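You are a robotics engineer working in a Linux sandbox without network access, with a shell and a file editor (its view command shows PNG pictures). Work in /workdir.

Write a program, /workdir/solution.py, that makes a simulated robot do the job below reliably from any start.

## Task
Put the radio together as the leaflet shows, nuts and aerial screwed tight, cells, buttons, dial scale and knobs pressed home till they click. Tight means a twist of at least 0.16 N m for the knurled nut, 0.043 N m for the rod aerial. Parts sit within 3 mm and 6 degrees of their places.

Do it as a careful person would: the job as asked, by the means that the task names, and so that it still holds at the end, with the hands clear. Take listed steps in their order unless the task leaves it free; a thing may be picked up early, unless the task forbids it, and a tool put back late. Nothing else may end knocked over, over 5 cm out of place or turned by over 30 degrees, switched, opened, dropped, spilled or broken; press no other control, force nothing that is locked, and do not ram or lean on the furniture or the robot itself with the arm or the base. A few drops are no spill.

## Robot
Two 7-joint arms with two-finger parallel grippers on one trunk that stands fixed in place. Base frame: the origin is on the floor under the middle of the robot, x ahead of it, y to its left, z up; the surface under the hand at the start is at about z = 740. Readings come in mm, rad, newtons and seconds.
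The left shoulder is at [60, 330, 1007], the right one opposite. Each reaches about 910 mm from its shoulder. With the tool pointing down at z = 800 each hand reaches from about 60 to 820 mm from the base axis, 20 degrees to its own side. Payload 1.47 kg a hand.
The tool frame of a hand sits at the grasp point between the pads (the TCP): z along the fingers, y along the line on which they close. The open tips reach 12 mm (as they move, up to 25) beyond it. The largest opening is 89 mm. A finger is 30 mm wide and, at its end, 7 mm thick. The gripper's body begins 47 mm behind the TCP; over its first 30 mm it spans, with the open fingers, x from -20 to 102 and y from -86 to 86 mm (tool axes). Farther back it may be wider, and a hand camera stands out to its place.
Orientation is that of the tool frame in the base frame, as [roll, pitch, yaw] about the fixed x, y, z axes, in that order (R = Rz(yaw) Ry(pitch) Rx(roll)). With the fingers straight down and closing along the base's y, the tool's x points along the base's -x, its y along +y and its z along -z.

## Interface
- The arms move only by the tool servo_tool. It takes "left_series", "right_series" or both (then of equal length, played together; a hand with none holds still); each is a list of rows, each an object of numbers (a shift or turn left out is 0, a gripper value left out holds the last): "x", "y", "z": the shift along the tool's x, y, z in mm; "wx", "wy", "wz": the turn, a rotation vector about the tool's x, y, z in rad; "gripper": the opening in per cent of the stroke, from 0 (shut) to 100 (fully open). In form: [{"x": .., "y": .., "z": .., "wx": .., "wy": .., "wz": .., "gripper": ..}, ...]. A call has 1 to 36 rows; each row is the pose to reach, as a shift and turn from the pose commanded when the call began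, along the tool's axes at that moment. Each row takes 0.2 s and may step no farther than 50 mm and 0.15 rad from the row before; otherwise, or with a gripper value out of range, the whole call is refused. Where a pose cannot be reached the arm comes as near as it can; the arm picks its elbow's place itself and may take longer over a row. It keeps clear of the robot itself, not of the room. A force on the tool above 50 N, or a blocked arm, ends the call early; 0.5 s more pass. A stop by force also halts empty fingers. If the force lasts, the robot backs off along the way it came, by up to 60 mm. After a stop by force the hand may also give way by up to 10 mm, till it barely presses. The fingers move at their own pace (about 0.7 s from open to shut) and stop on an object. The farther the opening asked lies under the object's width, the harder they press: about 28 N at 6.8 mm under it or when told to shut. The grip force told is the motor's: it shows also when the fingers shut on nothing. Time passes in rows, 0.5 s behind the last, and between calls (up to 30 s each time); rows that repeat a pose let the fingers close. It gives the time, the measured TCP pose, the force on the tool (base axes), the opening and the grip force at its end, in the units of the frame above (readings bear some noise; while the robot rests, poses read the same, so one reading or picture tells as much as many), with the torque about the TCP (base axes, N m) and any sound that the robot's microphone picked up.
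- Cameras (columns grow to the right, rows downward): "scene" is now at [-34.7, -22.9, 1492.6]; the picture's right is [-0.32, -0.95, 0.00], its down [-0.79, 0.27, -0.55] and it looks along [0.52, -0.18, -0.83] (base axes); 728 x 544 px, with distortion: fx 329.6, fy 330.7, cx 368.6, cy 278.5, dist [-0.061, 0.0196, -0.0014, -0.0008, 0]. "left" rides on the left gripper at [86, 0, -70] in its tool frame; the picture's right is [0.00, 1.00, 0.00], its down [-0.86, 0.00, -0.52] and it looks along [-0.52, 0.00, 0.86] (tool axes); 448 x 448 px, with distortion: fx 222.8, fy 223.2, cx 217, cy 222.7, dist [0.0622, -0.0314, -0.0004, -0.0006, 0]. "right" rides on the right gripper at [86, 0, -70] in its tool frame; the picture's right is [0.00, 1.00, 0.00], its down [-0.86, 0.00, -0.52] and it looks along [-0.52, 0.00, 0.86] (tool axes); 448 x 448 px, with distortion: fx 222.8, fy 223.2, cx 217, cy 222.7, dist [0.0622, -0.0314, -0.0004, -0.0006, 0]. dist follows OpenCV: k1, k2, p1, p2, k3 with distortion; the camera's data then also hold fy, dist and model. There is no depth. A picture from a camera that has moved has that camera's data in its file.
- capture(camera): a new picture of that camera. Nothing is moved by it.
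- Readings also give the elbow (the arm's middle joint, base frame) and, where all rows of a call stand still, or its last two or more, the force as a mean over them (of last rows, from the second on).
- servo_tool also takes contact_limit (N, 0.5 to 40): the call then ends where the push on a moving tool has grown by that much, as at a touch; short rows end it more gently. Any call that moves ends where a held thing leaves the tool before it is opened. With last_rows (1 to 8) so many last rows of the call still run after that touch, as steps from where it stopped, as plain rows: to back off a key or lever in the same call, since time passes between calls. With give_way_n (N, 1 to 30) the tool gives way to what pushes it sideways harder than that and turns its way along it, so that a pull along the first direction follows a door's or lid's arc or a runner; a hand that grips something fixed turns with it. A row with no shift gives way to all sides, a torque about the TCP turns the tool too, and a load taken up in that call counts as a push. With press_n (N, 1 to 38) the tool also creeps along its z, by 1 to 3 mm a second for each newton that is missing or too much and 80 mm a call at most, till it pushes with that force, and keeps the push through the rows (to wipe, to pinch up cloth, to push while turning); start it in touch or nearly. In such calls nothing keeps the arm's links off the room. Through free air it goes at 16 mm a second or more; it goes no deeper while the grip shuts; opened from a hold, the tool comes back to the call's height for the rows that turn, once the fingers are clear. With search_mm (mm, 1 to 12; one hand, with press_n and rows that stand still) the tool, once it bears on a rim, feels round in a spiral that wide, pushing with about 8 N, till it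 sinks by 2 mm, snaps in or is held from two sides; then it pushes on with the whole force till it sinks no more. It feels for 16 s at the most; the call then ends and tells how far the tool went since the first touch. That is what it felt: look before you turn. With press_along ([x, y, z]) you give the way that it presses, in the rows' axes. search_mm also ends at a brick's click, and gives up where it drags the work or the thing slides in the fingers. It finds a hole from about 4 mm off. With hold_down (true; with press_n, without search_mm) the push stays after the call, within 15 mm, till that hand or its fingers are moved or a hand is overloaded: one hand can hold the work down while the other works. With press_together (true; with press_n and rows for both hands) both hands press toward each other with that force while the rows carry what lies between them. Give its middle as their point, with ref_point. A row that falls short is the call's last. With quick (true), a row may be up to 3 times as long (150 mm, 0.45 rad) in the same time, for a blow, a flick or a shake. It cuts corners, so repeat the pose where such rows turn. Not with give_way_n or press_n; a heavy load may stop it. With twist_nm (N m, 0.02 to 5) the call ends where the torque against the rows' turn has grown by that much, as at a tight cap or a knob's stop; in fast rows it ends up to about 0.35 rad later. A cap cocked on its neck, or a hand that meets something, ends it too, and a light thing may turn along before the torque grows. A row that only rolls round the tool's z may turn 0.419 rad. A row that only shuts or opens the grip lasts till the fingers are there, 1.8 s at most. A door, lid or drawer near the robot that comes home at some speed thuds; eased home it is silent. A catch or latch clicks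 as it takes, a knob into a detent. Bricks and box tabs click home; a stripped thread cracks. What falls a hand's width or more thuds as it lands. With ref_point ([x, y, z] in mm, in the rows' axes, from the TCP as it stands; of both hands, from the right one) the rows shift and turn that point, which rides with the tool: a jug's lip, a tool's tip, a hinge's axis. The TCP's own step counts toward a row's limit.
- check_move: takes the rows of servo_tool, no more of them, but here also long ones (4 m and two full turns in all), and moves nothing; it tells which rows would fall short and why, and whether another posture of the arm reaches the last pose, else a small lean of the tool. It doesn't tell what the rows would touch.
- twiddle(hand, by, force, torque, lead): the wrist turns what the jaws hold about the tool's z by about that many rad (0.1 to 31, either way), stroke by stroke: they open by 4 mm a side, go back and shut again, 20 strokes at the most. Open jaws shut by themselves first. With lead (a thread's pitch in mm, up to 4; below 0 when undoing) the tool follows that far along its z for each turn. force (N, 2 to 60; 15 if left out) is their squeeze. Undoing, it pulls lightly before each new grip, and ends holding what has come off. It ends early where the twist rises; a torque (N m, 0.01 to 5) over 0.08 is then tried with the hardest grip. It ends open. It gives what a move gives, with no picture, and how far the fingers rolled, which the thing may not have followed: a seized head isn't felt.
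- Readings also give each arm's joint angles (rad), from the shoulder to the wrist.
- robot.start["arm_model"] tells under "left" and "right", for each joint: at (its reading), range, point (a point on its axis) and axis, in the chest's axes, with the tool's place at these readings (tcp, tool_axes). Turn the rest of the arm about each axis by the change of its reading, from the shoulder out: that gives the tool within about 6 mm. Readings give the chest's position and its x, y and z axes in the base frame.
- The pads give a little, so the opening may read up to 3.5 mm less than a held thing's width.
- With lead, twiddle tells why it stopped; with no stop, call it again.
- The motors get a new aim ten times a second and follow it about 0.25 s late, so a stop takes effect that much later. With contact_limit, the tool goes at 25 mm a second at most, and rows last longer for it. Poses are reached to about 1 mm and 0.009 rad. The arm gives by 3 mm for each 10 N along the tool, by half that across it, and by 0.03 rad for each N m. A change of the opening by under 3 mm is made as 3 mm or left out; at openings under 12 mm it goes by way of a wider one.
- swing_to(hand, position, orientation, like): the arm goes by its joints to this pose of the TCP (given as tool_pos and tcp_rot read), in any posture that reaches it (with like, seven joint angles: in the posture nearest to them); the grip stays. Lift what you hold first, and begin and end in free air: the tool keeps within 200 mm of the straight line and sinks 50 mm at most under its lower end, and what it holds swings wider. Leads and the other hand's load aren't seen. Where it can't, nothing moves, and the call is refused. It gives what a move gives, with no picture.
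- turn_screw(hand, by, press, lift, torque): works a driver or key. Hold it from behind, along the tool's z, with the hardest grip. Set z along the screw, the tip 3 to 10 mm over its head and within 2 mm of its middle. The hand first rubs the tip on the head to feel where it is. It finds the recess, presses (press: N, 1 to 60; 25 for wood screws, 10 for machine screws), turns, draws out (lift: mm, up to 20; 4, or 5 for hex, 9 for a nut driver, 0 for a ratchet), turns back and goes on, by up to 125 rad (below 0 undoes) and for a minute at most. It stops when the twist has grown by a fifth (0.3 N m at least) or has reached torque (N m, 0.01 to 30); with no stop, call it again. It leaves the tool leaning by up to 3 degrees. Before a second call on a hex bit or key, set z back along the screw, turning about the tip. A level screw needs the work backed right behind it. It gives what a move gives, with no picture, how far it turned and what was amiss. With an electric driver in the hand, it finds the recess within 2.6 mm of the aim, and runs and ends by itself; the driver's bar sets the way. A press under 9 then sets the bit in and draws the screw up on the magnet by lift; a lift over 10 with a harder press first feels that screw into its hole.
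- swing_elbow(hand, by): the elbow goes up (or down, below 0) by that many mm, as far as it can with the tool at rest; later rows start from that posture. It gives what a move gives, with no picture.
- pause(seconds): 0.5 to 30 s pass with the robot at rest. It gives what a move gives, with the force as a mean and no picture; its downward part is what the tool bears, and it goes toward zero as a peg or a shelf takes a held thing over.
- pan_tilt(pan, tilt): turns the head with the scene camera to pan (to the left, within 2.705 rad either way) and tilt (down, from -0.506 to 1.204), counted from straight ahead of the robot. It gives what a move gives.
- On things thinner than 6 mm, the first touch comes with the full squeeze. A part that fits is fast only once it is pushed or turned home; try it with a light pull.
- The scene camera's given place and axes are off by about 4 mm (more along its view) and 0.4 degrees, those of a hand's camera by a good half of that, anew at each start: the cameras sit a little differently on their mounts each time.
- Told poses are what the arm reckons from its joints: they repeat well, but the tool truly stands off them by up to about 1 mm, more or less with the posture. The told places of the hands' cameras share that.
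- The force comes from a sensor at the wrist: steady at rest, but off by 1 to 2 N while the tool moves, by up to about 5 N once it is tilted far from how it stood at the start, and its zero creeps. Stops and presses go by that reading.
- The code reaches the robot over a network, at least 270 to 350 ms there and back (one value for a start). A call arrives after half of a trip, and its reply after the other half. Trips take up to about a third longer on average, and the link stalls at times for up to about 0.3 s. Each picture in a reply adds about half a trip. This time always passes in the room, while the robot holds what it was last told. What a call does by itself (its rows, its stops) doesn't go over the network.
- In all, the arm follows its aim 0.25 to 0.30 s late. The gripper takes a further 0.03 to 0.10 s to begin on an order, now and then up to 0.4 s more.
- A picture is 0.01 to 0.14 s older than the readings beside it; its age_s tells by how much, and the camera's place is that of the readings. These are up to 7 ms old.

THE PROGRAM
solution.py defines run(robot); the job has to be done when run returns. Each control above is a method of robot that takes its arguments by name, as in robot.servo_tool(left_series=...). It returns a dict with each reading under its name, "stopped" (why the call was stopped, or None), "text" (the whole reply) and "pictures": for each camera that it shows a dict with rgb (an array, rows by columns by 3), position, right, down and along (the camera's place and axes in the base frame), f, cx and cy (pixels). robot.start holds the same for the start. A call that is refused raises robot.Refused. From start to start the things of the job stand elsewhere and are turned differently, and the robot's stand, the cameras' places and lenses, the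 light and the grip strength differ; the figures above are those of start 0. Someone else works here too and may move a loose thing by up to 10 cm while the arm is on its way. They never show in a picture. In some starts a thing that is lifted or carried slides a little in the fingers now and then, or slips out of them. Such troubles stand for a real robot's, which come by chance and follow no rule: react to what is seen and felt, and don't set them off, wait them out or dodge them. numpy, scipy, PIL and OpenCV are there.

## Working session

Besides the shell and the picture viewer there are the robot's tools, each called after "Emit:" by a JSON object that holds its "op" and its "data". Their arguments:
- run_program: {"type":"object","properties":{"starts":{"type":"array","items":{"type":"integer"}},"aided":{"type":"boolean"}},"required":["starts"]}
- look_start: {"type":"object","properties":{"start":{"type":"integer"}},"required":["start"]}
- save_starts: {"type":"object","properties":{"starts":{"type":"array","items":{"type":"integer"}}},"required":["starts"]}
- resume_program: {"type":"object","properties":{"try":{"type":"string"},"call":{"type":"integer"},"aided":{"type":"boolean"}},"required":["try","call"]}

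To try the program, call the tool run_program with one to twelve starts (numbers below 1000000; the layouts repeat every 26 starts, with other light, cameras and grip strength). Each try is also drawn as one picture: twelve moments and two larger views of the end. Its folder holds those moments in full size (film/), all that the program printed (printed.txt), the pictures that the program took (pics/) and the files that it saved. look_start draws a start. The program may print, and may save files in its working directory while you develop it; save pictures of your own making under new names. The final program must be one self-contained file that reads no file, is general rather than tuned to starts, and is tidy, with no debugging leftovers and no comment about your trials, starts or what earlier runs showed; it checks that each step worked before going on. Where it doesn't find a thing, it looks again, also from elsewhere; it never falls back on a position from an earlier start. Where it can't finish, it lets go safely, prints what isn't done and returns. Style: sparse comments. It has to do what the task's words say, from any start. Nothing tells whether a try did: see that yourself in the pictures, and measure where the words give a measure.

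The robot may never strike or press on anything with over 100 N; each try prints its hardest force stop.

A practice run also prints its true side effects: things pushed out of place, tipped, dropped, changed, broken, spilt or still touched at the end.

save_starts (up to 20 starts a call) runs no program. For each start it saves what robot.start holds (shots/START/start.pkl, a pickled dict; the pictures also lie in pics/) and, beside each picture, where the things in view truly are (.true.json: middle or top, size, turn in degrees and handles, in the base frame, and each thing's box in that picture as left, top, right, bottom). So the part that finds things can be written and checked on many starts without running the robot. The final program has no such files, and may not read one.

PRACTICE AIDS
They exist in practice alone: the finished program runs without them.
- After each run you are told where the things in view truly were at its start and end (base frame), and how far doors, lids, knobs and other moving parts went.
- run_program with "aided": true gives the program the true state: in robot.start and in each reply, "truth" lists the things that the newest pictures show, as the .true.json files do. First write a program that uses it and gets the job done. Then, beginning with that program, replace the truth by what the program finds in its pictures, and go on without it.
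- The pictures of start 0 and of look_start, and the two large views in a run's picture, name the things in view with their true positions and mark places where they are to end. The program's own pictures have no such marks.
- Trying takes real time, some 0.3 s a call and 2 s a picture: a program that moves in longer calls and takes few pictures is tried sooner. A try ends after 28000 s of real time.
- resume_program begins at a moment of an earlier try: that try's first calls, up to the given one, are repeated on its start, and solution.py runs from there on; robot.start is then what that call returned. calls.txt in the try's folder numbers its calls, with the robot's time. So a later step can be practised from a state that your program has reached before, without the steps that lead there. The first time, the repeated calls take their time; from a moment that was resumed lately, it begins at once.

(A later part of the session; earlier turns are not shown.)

View /workdir/tmp/a.png

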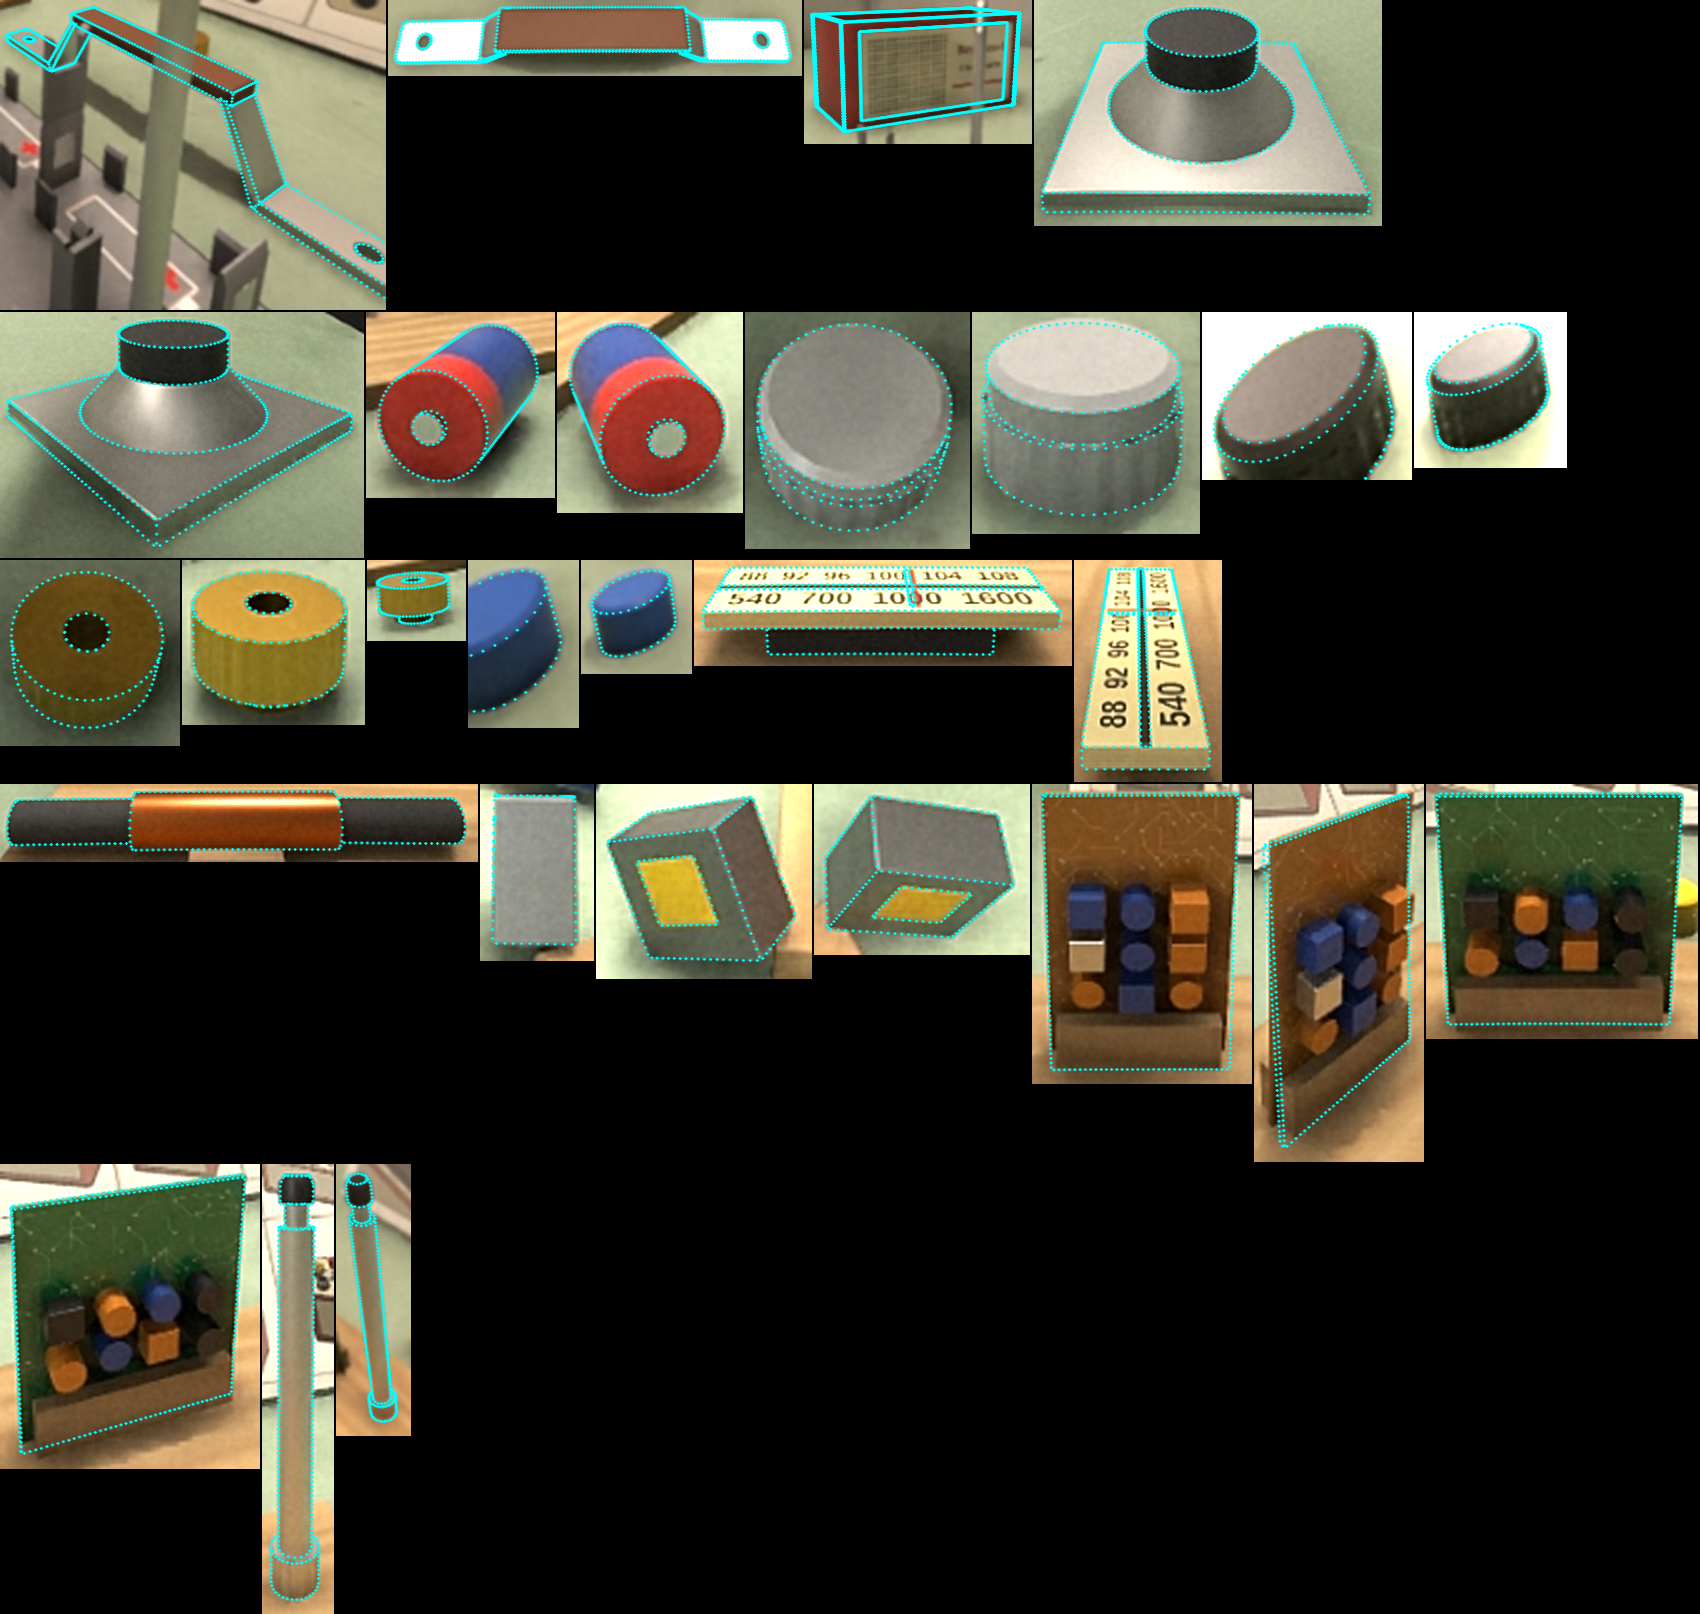

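```bash
cd /workdir && ls && cat src/10_base.py src/20_shape.py && cat xlib.py
```

```text
ba.py
cam.py
dv.py
e1.py
e2.py
e3.py
e4.py
e5.py
f1.py
f2.py
f3.py
lf.py
mont.py
ortho.py
pics
runs
shots
solution.py
src
start0
tab.py
tmp
xlib.py
import itertools

import cv2
import numpy as np
from scipy.spatial import ConvexHull, cKDTree
from scipy.spatial.transform import Rotation

# Millimetres and radians throughout; a pose is a 4 x 4 matrix.
X, Y, Z = np.eye(3)
DEG = np.pi / 180


def unit(v):
    return v / np.maximum(np.linalg.norm(v, axis=-1, keepdims=True), 1e-12)


def rot(vector):
    return Rotation.from_rotvec(vector).as_matrix()


def rotvec(R):
    return Rotation.from_matrix(R).as_rotvec()


def pose(p=(0, 0, 0), R=np.eye(3)):
    T = np.eye(4)
    T[:3, :3], T[:3, 3] = R, p
    return T


def turn(axis, degrees):
    return pose(R=rot(axis * degrees * DEG))


def inv(T):
    return pose(-T[:3, :3].T @ T[:3, 3], T[:3, :3].T)


def apply(T, points):
    return np.asarray(points, float) @ T[:3, :3].T + T[:3, 3]


def shifted(T, by):
    return pose(by) @ T


def nudged(T, step):
    """T shifted by step[:3] and turned by step[3:] about its own origin, in the outer axes."""
    return pose(T[:3, 3] + step[:3], rot(step[3:]) @ T[:3, :3])


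def step_between(A, B):
    return np.r_[B[:3, 3] - A[:3, 3], rotvec(B[:3, :3] @ A[:3, :3].T)]


def gap(A, B):
    """Distance in mm and angle in degrees between two poses."""
    step = step_between(A, B)
    return np.linalg.norm(step[:3]), np.linalg.norm(step[3:]) / DEG


def align(a, b):
    """The shortest turn that takes direction a to direction b."""
    axis = np.cross(a, b)
    if np.linalg.norm(axis) < 1e-9:
        return np.eye(3) if a @ b > 0 else rot(np.pi * unit(np.cross(a, X if abs(a[0]) < 0.9 else Y)))
    return rot(unit(axis) * np.arctan2(np.linalg.norm(axis), a @ b))


def heading(v):
    return np.arctan2(v[1], v[0]) / DEG


# ---------------------------------------------------------------- shapes

def box(x0, x1, y0, y1, z0, z1):
    return np.array(list(itertools.product((x0, x1), (y0, y1), (z0, z1))), float)


def slab(x, y, z0, z1, at=(0, 0)):
    return box(at[0] - x / 2, at[0] + x / 2, at[1] - y / 2, at[1] + y / 2, z0, z1)


def lathe(*profile, at=(0, 0), sides=32):
    """A convex body of revolution about z from (radius, height) pairs."""
    a = (np.arange(sides) + 0.5) * 2 * np.pi / sides
    return np.concatenate([np.c_[at[0] + r * np.cos(a), at[1] + r * np.sin(a), np.full(sides, z)] for r, z in profile])


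def disc(r, z0, z1, at=(0, 0), sides=32):
    return lathe((r, z0), (r, z1), at=at, sides=sides)


def outline(x, y, r, steps=6):
    corners = ((1, 1), (-1, 1), (-1, -1), (1, -1))
    return np.array([(sx * (x / 2 - r) + r * np.cos(a), sy * (y / 2 - r) + r * np.sin(a))
                     for k, (sx, sy) in enumerate(corners) for a in (k + np.arange(steps + 1) / steps) * np.pi / 2])


def extrude(points, z0, z1):
    return np.concatenate([np.c_[points, np.full(len(points), z)] for z in (z0, z1)])


class Shape:
    """A union of convex solids, each given as (corner points, material), with samples of its edges and faces."""

    def __init__(self, solids, spacing=2.0):
        self.solids = solids
        self.corners = np.concatenate([points for points, _ in solids])
        planes, edges, faces, first = [], [], [], 0
        for points, material in solids:
            hull = ConvexHull(points)
            equations = hull.equations
            planes.append(equations[np.unique(equations.round(4) + 0.0, axis=0, return_index=True)[1]])
            colour = MATERIALS.index(material)
            for i, triangle in enumerate(hull.simplices):
                faces.append((*(triangle + first), *equations[i, :3], colour))
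                for k, j in enumerate(hull.neighbors[i]):
                    if j > i and equations[i, :3] @ equations[j, :3] < 0.9999:
                        edges.append((*(np.delete(triangle, k) + first), *equations[i, :3], *equations[j, :3], colour))
            first += len(points)
        self.planes = np.concatenate(planes)
        self.starts = np.cumsum([0] + [len(p) for p in planes[:-1]])
        self._sample_edges(np.array(edges), spacing)
        self._sample_faces(np.array(faces), spacing)
        self.middle = (self.corners.min(0) + self.corners.max(0)) / 2
        self.radius = np.linalg.norm(self.corners - self.middle, axis=1).max()

    def _sample_edges(self, edges, spacing):
        ends = edges[:, :2].astype(int)
        length = np.linalg.norm(np.subtract(*self.corners[ends.T]), axis=1)
        count = np.where(length < 0.35, 0, np.maximum(np.round(length / spacing), 1)).astype(int)
        edge = np.repeat(np.arange(len(edges)), count)
        share = (np.arange(len(edge)) - np.repeat(np.cumsum(count) - count, count) + 0.5) / count[edge]
        a, b = self.corners[ends[edge].T]
        at, n1, n2 = a + (b - a) * share[:, None], edges[edge, 2:5], edges[edge, 5:8]
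        crease = (n1 * n2).sum(1) < 0.85
        out = unit(n1 + n2)
        beside = [self.distance(at + 0.12 * unit(n - m * (n * m).sum(1)[:, None]) - 0.03 * m) < 0 for n, m in ((n1, n2), (n2, n1))]
        free = self.distance(at + 0.2 * out) > 0
        keep = (self.distance(at) > -0.02) & ~(crease & free & (beside[0] | beside[1]))
        keep &= free | (self.distance(at + 0.2 * unit(n1 - n2)) > 0.02) | (self.distance(at + 0.2 * unit(n2 - n1)) > 0.02)
        self.edge_ends, self.edge_share = ends[edge][keep], share[keep]
        self.edge, self.along, self.n1, self.n2 = at[keep], unit(b - a)[keep], n1[keep], n2[keep]
        self.crease, self.edge_length = crease[keep], (length / np.maximum(count, 1))[edge][keep]

    def _sample_faces(self, faces, spacing):
        a, b, c = self.corners[faces[:, :3].astype(int).T]
        area = np.cumsum(np.linalg.norm(np.cross(b - a, c - a), axis=1) / 2)
        n = int(area[-1] / spacing ** 2) + 1
        k = np.arange(n) + 0.5
        face = np.searchsorted(area, k / n * area[-1])
        u, v = (k * 0.7548777 % 1)[:, None], (k * 0.5698403 % 1)[:, None]
        u, v = np.where(u + v > 1, 1 - u, u), np.where(u + v > 1, 1 - v, v)
        at, normal = a[face] + u * (b - a)[face] + v * (c - a)[face], faces[face, 3:6]
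        keep = np.flatnonzero(self.distance(at + 0.03 * normal) > 0)
        keep = keep[np.argsort(keep * 0.618034 % 1)]
        self.face, self.normal, self.material = at[keep], normal[keep], faces[face[keep], 6].astype(int)
        self.area = area[-1] * len(keep) / n

    def distance(self, points):
        """A lower bound of each point's distance from the shape; below zero inside it."""
        heights = np.asarray(points, np.float32) @ self.planes[:, :3].T.astype(np.float32) + self.planes[:, 3].astype(np.float32)
        return np.maximum.reduceat(heights, self.starts, axis=1).min(1)

    def hides(self, points, eye):
        """Which points are hidden from the eye by this shape."""
        normals, offsets = self.planes[:, :3].T.astype(np.float32), self.planes[:, 3].astype(np.float32) + 0.12
        here = points.astype(np.float32) @ normals + offsets
        slope = eye.astype(np.float32) @ normals + offsets - here
        t = -here / np.where(np.abs(slope) < 1e-6, 1e-6, slope)
        enter = np.maximum.reduceat(np.where(slope <= -1e-6, t, 0), self.starts, axis=1)
        leave = np.minimum.reduceat(np.where(slope > -1e-6, t, 1), self.starts, axis=1)
        return (np.maximum(enter, 0) < np.minimum(leave, 1)).any(1)

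    def edges_seen(self, eye):
        to_eye = unit(eye - self.edge)
        f1, f2 = (to_eye * self.n1).sum(1), (to_eye * self.n2).sum(1)
        seen = np.flatnonzero((f1 * f2 < 0) | self.crease & (np.maximum(f1, f2) > 0))
        return seen[~self.hides(self.edge[seen], eye)]

import numpy as np, pickle, time
from scipy.spatial.transform import Rotation as Rot
def rz(a): return Rot.from_euler('z',a).as_matrix()
def ry(a): return Rot.from_euler('y',a).as_matrix()
def rx(a): return Rot.from_euler('x',a).as_matrix()
DOWN=np.diag([-1.,1,-1])
CAM=np.array([86.,0,-70]); CAMZ=np.array([-0.5175,0,0.8557])
class X:
    def __init__(s,robot):
        s.r=robot; s.last=robot.start; s.log=[]
    def call(s,name,**k):
        t=time.time()
        r=getattr(s.r,name)(**k)
        if name!='check_move': s.last={**s.last,**r}
        s.log.append((name,k,{a:b for a,b in r.items() if a!='pictures'},list(r.get('pictures',{}))))
        return r
    def pose(s,h):
        return np.array(s.last[h+'_tool_pos'],float),Rot.from_euler('xyz',s.last[h+'_tcp_rot']).as_matrix()
    def rows(s,h,p,R,step=40,turn=0.12,grip=None):
        p0,R0=s.pose(h)
        d=R0.T@(np.array(p)-p0); w=Rot.from_matrix(R0.T@R).as_rotvec()
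        n=max(1,int(np.ceil(max(np.linalg.norm(d)/step,np.linalg.norm(w)/turn))))
        out=[]
        for i in range(1,n+1):
            r=dict(zip(('x','y','z','wx','wy','wz'),map(float,np.r_[d,w]*i/n)))
            if grip is not None: r['gripper']=grip
            out.append(r)
        return out
    def move(s,h,p,R,step=40,turn=0.12,grip=None,hold=0,**k):
        while True:
            rows=s.rows(h,p,R,step,turn,grip)
            if len(rows)+hold<=36:
                r=s.call('servo_tool',**{h+'_series':rows+[rows[-1]]*hold},**k); break
            r=s.call('servo_tool',**{h+'_series':rows[:36]},**k)
            if r['stopped']: break
        q,Q=s.pose(h)
        print('move',h,np.round(p,1),'err',np.round(q-p,1),np.round(Rot.from_matrix(Q@R.T).as_rotvec(),3),r['stopped'],list(r.get('pictures',{})),r['clock'],s.last[h+'_joint angles'])
        return r
    def look(s,h,target,dist,R,**k):
        c=np.array(target)-R@CAMZ*dist
        s.move(h,c-R@CAM,R,**k)
        return s.call('capture',camera=h)
    def save(s):
        pickle.dump(s.log,open('log.pkl','wb'))
def view(x,h,target,az,pitch,dist,off=15,zmin=None,safe=960):
    """camera looks along azimuth az (deg); tool pitched forward; target off deg before the optical axis"""
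    R=rz(np.radians(az))@ry(np.radians(-pitch))@DOWN
    d=R@ry(np.radians(off))@CAMZ
    p=np.array(target,float)-d*dist-R@CAM
    p0,R0=x.pose(h)
    if p0[2]<safe: x.move(h,[p0[0],p0[1],safe],R0)
    q=np.array([p[0],p[1],max(p[2],safe)])
    rows=x.rows(h,q,R)
    ok=False
    if len(rows)<=36:
        r=x.call('check_move',**{h+'_series':rows})
        ok='short' not in r['text'] or 'no row' in r['text'].lower()
        if not ok or not hasattr(x,'once'): print(r['text'][:300]); x.once=1
    if ok: x.move(h,q,R)
    else:
        try:
            x.call('swing_to',hand=h,position=[float(v) for v in q+[0,0,40]],orientation=[float(v) for v in Rot.from_matrix(R).as_euler('xyz')])
        except x.r.Refused as e:
            print('refused',e); return
    x.move(h,p,R,hold=2)
    r=x.call('capture',camera=h)
    if 'truth' in r: print([t for t in r['truth'] if any(k in t['name'] for k in ('knob','aerial','dial','blue'))])
    return r
```

```bash
cd /workdir && cat dv.py f1.py && cat tab.py && cat cam.py
```

```text
"""dev tools: parametric model fitting"""
import pickle,glob,sys
exec(open('src/10_base.py').read()); MATERIALS=['grey','dark','white','red','blue','yellow','brass','copper','cream','maroon','brown','green','steel','wood','table','amber','olive','light']
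exec(open('src/20_shape.py').read())
import cam as C
from PIL import Image
np.set_printoptions(precision=2,suppress=True,linewidth=170)
class V:
    def __init__(s,p):
        s.p=p; s.T=pose(p['position'],Rotation.from_matrix(np.array([p['right'],p['down'],p['along']]).T).as_matrix())
        im=cv2.GaussianBlur(np.sqrt(p['rgb'].astype(np.float32)/255+.02),(0,0),0.6)
        s.gx=cv2.Scharr(im,-1,1,0)/32; s.gy=cv2.Scharr(im,-1,0,1)/32
        s.mask=np.ones((448,448),np.uint8); s.mask[388:]=0
        cv2.fillPoly(s.mask,[np.array([[108,260],[130,260],[141,300],[115,390],[0,390],[0,360],[55,335]]),np.array([[303,260],[325,260],[380,335],[448,360],[448,390],[325,390],[295,300]])],0)
    def proj(s,P):
        p=dict(s.p); p['position']=s.T[:3,3]; p['right'],p['down'],p['along']=s.T[:3,:3].T
        return C.proj(p,P)
def match(v,sh,T,win):
    eye=apply(inv(T),v.T[:3,3]); i=sh.edges_seen(eye)
    P=apply(T,sh.edge[i]); u=v.proj(P); t=v.proj(P+.1*sh.along[i]@T[:3,:3].T)-u
    ln=np.linalg.norm(t,axis=1)*10*sh.edge_length[i]; t=unit(t); n=t[:,::-1]*[1,-1]
    c=apply(inv(v.T),P)
    ok=(u>3).all(1)&(u<444).all(1)&(c[:,2]>20)&(np.abs(c[:,:2]).max(1)<1.3*c[:,2]); ok[ok]=v.mask[u[ok,1].astype(int),u[ok,0].astype(int)]>0
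    i,u,n,ln=i[ok],u[ok],n[ok],ln[ok]
    if not len(i): return i,u,n,ln
    k=np.arange(-win-.5,win+.6,.5)
    q=(u[:,None]+k[:,None]*n[:,None]).astype(np.float32)
    gx=cv2.remap(v.gx,q,None,cv2.INTER_CUBIC);gy=cv2.remap(v.gy,q,None,cv2.INTER_CUBIC)
    g=np.linalg.norm(gx*n[:,None,:1]+gy*n[:,None,1:],axis=2); gt=np.linalg.norm(gx*n[:,None,1:]-gy*n[:,None,:1],axis=2)
    pk=(g[:,1:-1]>=g[:,:-2])&(g[:,1:-1]>g[:,2:])&(g[:,1:-1]>1.5*gt[:,1:-1])
    s=pk*np.sqrt(g[:,1:-1])*np.exp(-.5*(k[1:-1]/win*1.5)**2); j=s.argmax(1)+1; r=np.arange(len(j))
    a,b,c=g[r,j-1],g[r,j],g[r,j+1]; d=k[j]+.25*(a-c)/np.minimum(a-2*b+c,-1e-9)
    w=(s.max(1)>0)*b*b/(b*b+.02**2)*np.minimum(ln,4)/3
    ok=w>.02
    return i[ok],(u+d[:,None]*n)[ok],n[ok],w[ok]
def pfit(build,par,views,T,free=None,wins=(3,3,2,2,1.5,1.5,1.2,1.2),psig=(.4,.0015),osig=(2,2,.3,.002,.002,.02),spacing=2,prior=1.5):
    par=dict(par); names=list(par) if free is None else free
    p0=np.array([par[k] for k in names],float); T0=T.copy(); V0=[v.T.copy() for v in views]
    for win in wins:
        sh=Shape(build(par),spacing)
        dV=[(np.concatenate([a for a,_ in build({**par,k:par[k]+.01})])-sh.corners)/.01 for k in names]
        dP=np.array([d[sh.edge_ends[:,0]]*(1-sh.edge_share[:,None])+d[sh.edge_ends[:,1]]*sh.edge_share[:,None] for d in dV]).reshape(len(names),-1,3) if names else np.zeros((0,len(sh.edge),3))
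        N=len(names)+6+6*len(views); Js=[];rs=[];ws=[]
        for vi,v in enumerate(views):
            i,q,n,w=match(v,sh,T,win)
            if not len(i): continue
            P=apply(T,sh.edge[i]); u=v.proj(P)
            G=np.stack([((v.proj(P+.01*e)-u)*n).sum(1)/.01 for e in np.eye(3)],1)
            J=np.zeros((len(i),N)); J[:,:len(names)]=np.einsum('kni,ni->nk',dP[:,i],G@T[:3,:3])
            o=len(names); J[:,o:o+3]=G; J[:,o+3:o+6]=np.cross(P-T[:3,3],G)
            o+=6+6*vi; J[:,o:o+3]=-G; J[:,o+3:o+6]=-np.cross(P-v.T[:3,3],G)
            Js.append(J);rs.append(((q-u)*n).sum(1));ws.append(w)
        J,r,w=map(np.concatenate,(Js,rs,ws))
        sig=np.r_[np.full(len(names),prior),osig,np.tile(np.repeat(psig,3),len(views))]
        off=np.r_[np.array([par[k] for k in names])-p0,step_between(T0,T),np.concatenate([step_between(a,v.T) for a,v in zip(V0,views)])]
        x=np.zeros(N)
        for it in range(6):
            e=r-J@x; W=w/(1+(e/(.25*win))**2)/1.0
            H=J.T@(J*W[:,None])+np.diag(sig**-2.); x=np.linalg.solve(H,J.T@(W*r)-off/sig**2)
        for k,d in zip(names,x): par[k]+=d
        o=len(names); T=nudged(T,x[o:o+6])
        for vi,v in enumerate(views): v.T=nudged(v.T,x[o+6+6*vi:o+12+6*vi])
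    sd=np.sqrt(np.diag(np.linalg.inv(H)))
    print('res',np.median(abs(r-J@x)).round(3),len(r),'T',T[:3,3],rotvec(T[:3,:3])/DEG)
    print(', '.join(f'{k}={par[k]:.2f}'+('?' if s>.3 else '') for k,s in zip(names,sd)))
    return par,T
def overlay(v,sh,T,s=4,gain=1.4,pad=8):
    i=sh.edges_seen(apply(inv(T),v.T[:3,3])); u=v.proj(apply(T,sh.edge[i]))
    u=u[(u>0).all(1)&(u<447).all(1)]
    a=np.maximum(u.min(0).astype(int)-pad,0); b=np.minimum(u.max(0).astype(int)+pad,448)
    im=cv2.resize(v.p['rgb'][a[1]:b[1],a[0]:b[0]],None,fx=s,fy=s,interpolation=cv2.INTER_CUBIC); im=np.clip(im*gain,0,255).astype(np.uint8)
    for q in ((u-a+.5)*s-.5): cv2.circle(im,tuple(np.round(q*16).astype(int).tolist()),14,(0,255,255),-1,cv2.LINE_AA,4)
    return im[::-1,::-1]
def sheet(ims,out,width=1900):
    x=y=h=0;W=np.zeros((6000,width,3),np.uint8)
    for im in ims:
        im=im[:,:width]
        if x+im.shape[1]>width: x=0;y+=h+2;h=0
        W[y:y+im.shape[0],x:x+im.shape[1]]=im; x+=im.shape[1]+2;h=max(h,im.shape[0])
    Image.fromarray(W[:y+h]).save(out)
from dv import *
B=pickle.load(open('tmp/ba_006_start0.pkl','rb'))
par=dict(bx=178,by=92,br=10,bz=6,fx=168.5,fy=82.5,fr=6,fz=9,fc=.8,sx=76,sr=3,sz=113,st=1.5,
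 cy=25,cp=53,rx=17.5,rw=7,ri=13.3,ro=15,rz=21,kx=26.5,kt=1.6,ky0=17,ky1=33,kz=52,ex=79.5,ez=34,
 tx=-42,ty=1,tw=29,td=17.5,tz=13.5,tt=1.6,
 sp=-38,spy=-35,spo=31.5,spi=25,spd=10.5,spz=39,sps=4,
 tu=40,tuy=-28.5,tuo=31,tui=24.5,tud=9.5,tuz=35,tus=2.6,
 am=38,amy=-2,amo=25,ami=18.5,amd=9.5,amz=35,ams=2.6,
 dx0=-18,dx1=16,dy0=17.8,dy1=31.8,dw=1.5, f0=17,f1=33,fz0=58,fz1=68,f0w=2,f1w=2,fh=50,f2=37)
def build(p):
    g=type('P',(),p)
    S=[(extrude(outline(g.bx,g.by,g.br),0,g.bz),'dark'),(np.r_[extrude(outline(g.fx,g.fy,g.fr),g.bz,g.bz)[:28],extrude(outline(g.fx-2*g.fc,g.fy-2*g.fc,g.fr-g.fc),g.fz,g.fz)[:28]],'grey')]
    for s in (-1,1):
        S.append((lathe((g.sr,g.fz),(g.sr,g.sz-g.st),(g.sr-1,g.sz),at=(s*g.sx,0),sides=16),'steel'))
        S.append((box(s*g.ex-g.kt/2,s*g.ex+g.kt/2,g.ky0,g.ky1,g.fz,g.ez),'grey'))
        S.append((box(s*g.kx-g.kt/2,s*g.kx+g.kt/2,g.ky0,g.ky1,g.fz,g.kz),'grey'))
        for c,y,o,i,d,z,w in ((g.sp,g.spy,g.spo,g.spi,g.spd,g.spz,g.sps),(g.tu,g.tuy,g.tuo,g.tui,g.tud,g.tuz,g.tus),(g.am,g.amy,g.amo,g.ami,g.amd,g.amz,g.ams)):
            for t in (-1,1): S.append((box(c+s*i,c+s*o,y+t*w/2,y+t*d/2,g.fz,z),'grey'))
            S.append((box(c+s*(o-2),c+s*o,y-w/2,y+w/2,g.fz,z),'grey'))
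        S.append((box(g.tx+s*g.tw/2,g.tx+s*(g.tw/2-g.tt),g.ty-g.td/2,g.ty+g.td/2,g.fz,g.tz),'grey'))
        S.append((box(g.tx-g.tw/2+g.tt,g.tx+g.tw/2-g.tt,g.ty+s*g.td/2,g.ty+s*(g.td/2-g.tt),g.fz,g.tz),'grey'))
    for k in (-1,0,1):
        c=k*g.cp
        for s in (-1,1):
            for t in (-1,1): S.append((box(c+s*g.rx-g.rw/2,c+s*g.rx+g.rw/2,g.cy+t*g.ri,g.cy+t*g.ro,g.fz,g.rz),'grey'))
        for b in ((g.dx0,g.dx1,g.dy0,g.dy0+g.dw),(g.dx0,g.dx1,g.dy1-g.dw,g.dy1),(g.dx0,g.dx0+g.dw,g.dy0,g.dy1),(g.dx1-g.dw,g.dx1,g.dy0,g.dy1)):
            S.append((box(c+b[0],c+b[1],b[2],b[3],g.fz,g.fz+.15),'white'))
    return S
if __name__=='__main__':
    vs={k:V(B[k]) for k in sorted(B) if int(k)<=118}
    T=pose((556,-286,740))@turn(Z,-90)
    par,T=pfit(build,par,list(vs.values()),T,free=[k for k in par if k not in ('f0','f1','fz0','fz1','f0w','f1w','fh','f2')],wins=(4,4,3,3,3,2,2,1.5,1.5,1.2))
    pickle.dump((par,T,{k:v.T for k,v in vs.items()}),open('tmp/ch.pkl','wb'))
    sh=Shape(build(par),1)
    sheet([overlay(vs['065'],sh,T,3.5),overlay(vs['071'],sh,T,3.5),overlay(vs['101'],sh,T,4)],'tmp/a.png')
import json,collections
T=collections.defaultdict(list)
for s in range(26):
    seen=[]
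    for c in ('scene','right','left'):
        for t in json.load(open(f'shots/{s}/pics/000_{c}.true.json'))['things']:
            k=(t['name'],tuple(t['centre']))
            if k in seen: continue
            seen.append(k); T[t['name']].append((s,t))
for n,l in T.items():
    print(n,l[0][1]['size'],len(l), set(k for s,t in l for k in t))
    print('   ',' | '.join(f"{s}: {t['centre'][0]:.0f},{t['centre'][1]:.0f},{t['centre'][2]:.0f} y{t['yaw']:.0f} t{t['tilt']}" for s,t in l))
import numpy as np, json, cv2, pickle
from PIL import Image
def load(path):
    d=json.load(open(path.replace('.png','.json')))
    d={k:(np.array(v) if isinstance(v,list) else v) for k,v in d.items()}
    d['rgb']=np.array(Image.open(path).convert('RGB'))
    return d
def KR(p):
    K=np.array([[p['f'],0,p['cx']],[0,p['fy'],p['cy']],[0,0,1.]])
    return K,np.array([p['right'],p['down'],p['along']]),np.array(p['dist'],float)
def ray(p,uv):
    K,R,D=KR(p)
    n=cv2.undistortPoints(np.array(uv,float).reshape(-1,1,2),K,D).reshape(-1,2)
    d=np.c_[n,np.ones(len(n))]@R
    return d/np.linalg.norm(d,axis=1)[:,None]
def onz(p,uv,z):
    d=ray(p,uv); return p['position']+d*((z-p['position'][2])/d[:,2])[:,None]
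def proj(p,X):
    K,R,D=KR(p)
    c=(np.asarray(X,float).reshape(-1,3)-p['position'])@R.T
    x=c[:,0]/c[:,2];y=c[:,1]/c[:,2];r=x*x+y*y
    k=1+D[0]*r+D[1]*r*r
    xd=x*k+2*D[2]*x*y+D[3]*(r+2*x*x); yd=y*k+D[2]*(r+2*y*y)+2*D[3]*x*y
    return np.c_[xd*K[0,0]+K[0,2],yd*K[1,1]+K[1,2]]
def tri(obs):
    A=np.zeros((3,3));b=np.zeros(3)
    for p,uv in obs:
        d=ray(p,uv)[0];M=np.eye(3)-np.outer(d,d);A+=M;b+=M@p['position']
    X=np.linalg.solve(A,b)
    return X,[float(np.linalg.norm(proj(p,X)[0]-uv)) for p,uv in obs]
def plane_view(p,o,u,v,w,h,s):
    a,b=np.meshgrid(np.arange(int(w*s))/s,np.arange(int(h*s))/s)
    X=np.array(o)+a[...,None]*np.array(u)+b[...,None]*np.array(v)
    m=proj(p,X).reshape(*a.shape,2).astype(np.float32)
    return cv2.remap(p['rgb'],m[...,0],m[...,1],cv2.INTER_CUBIC)
```

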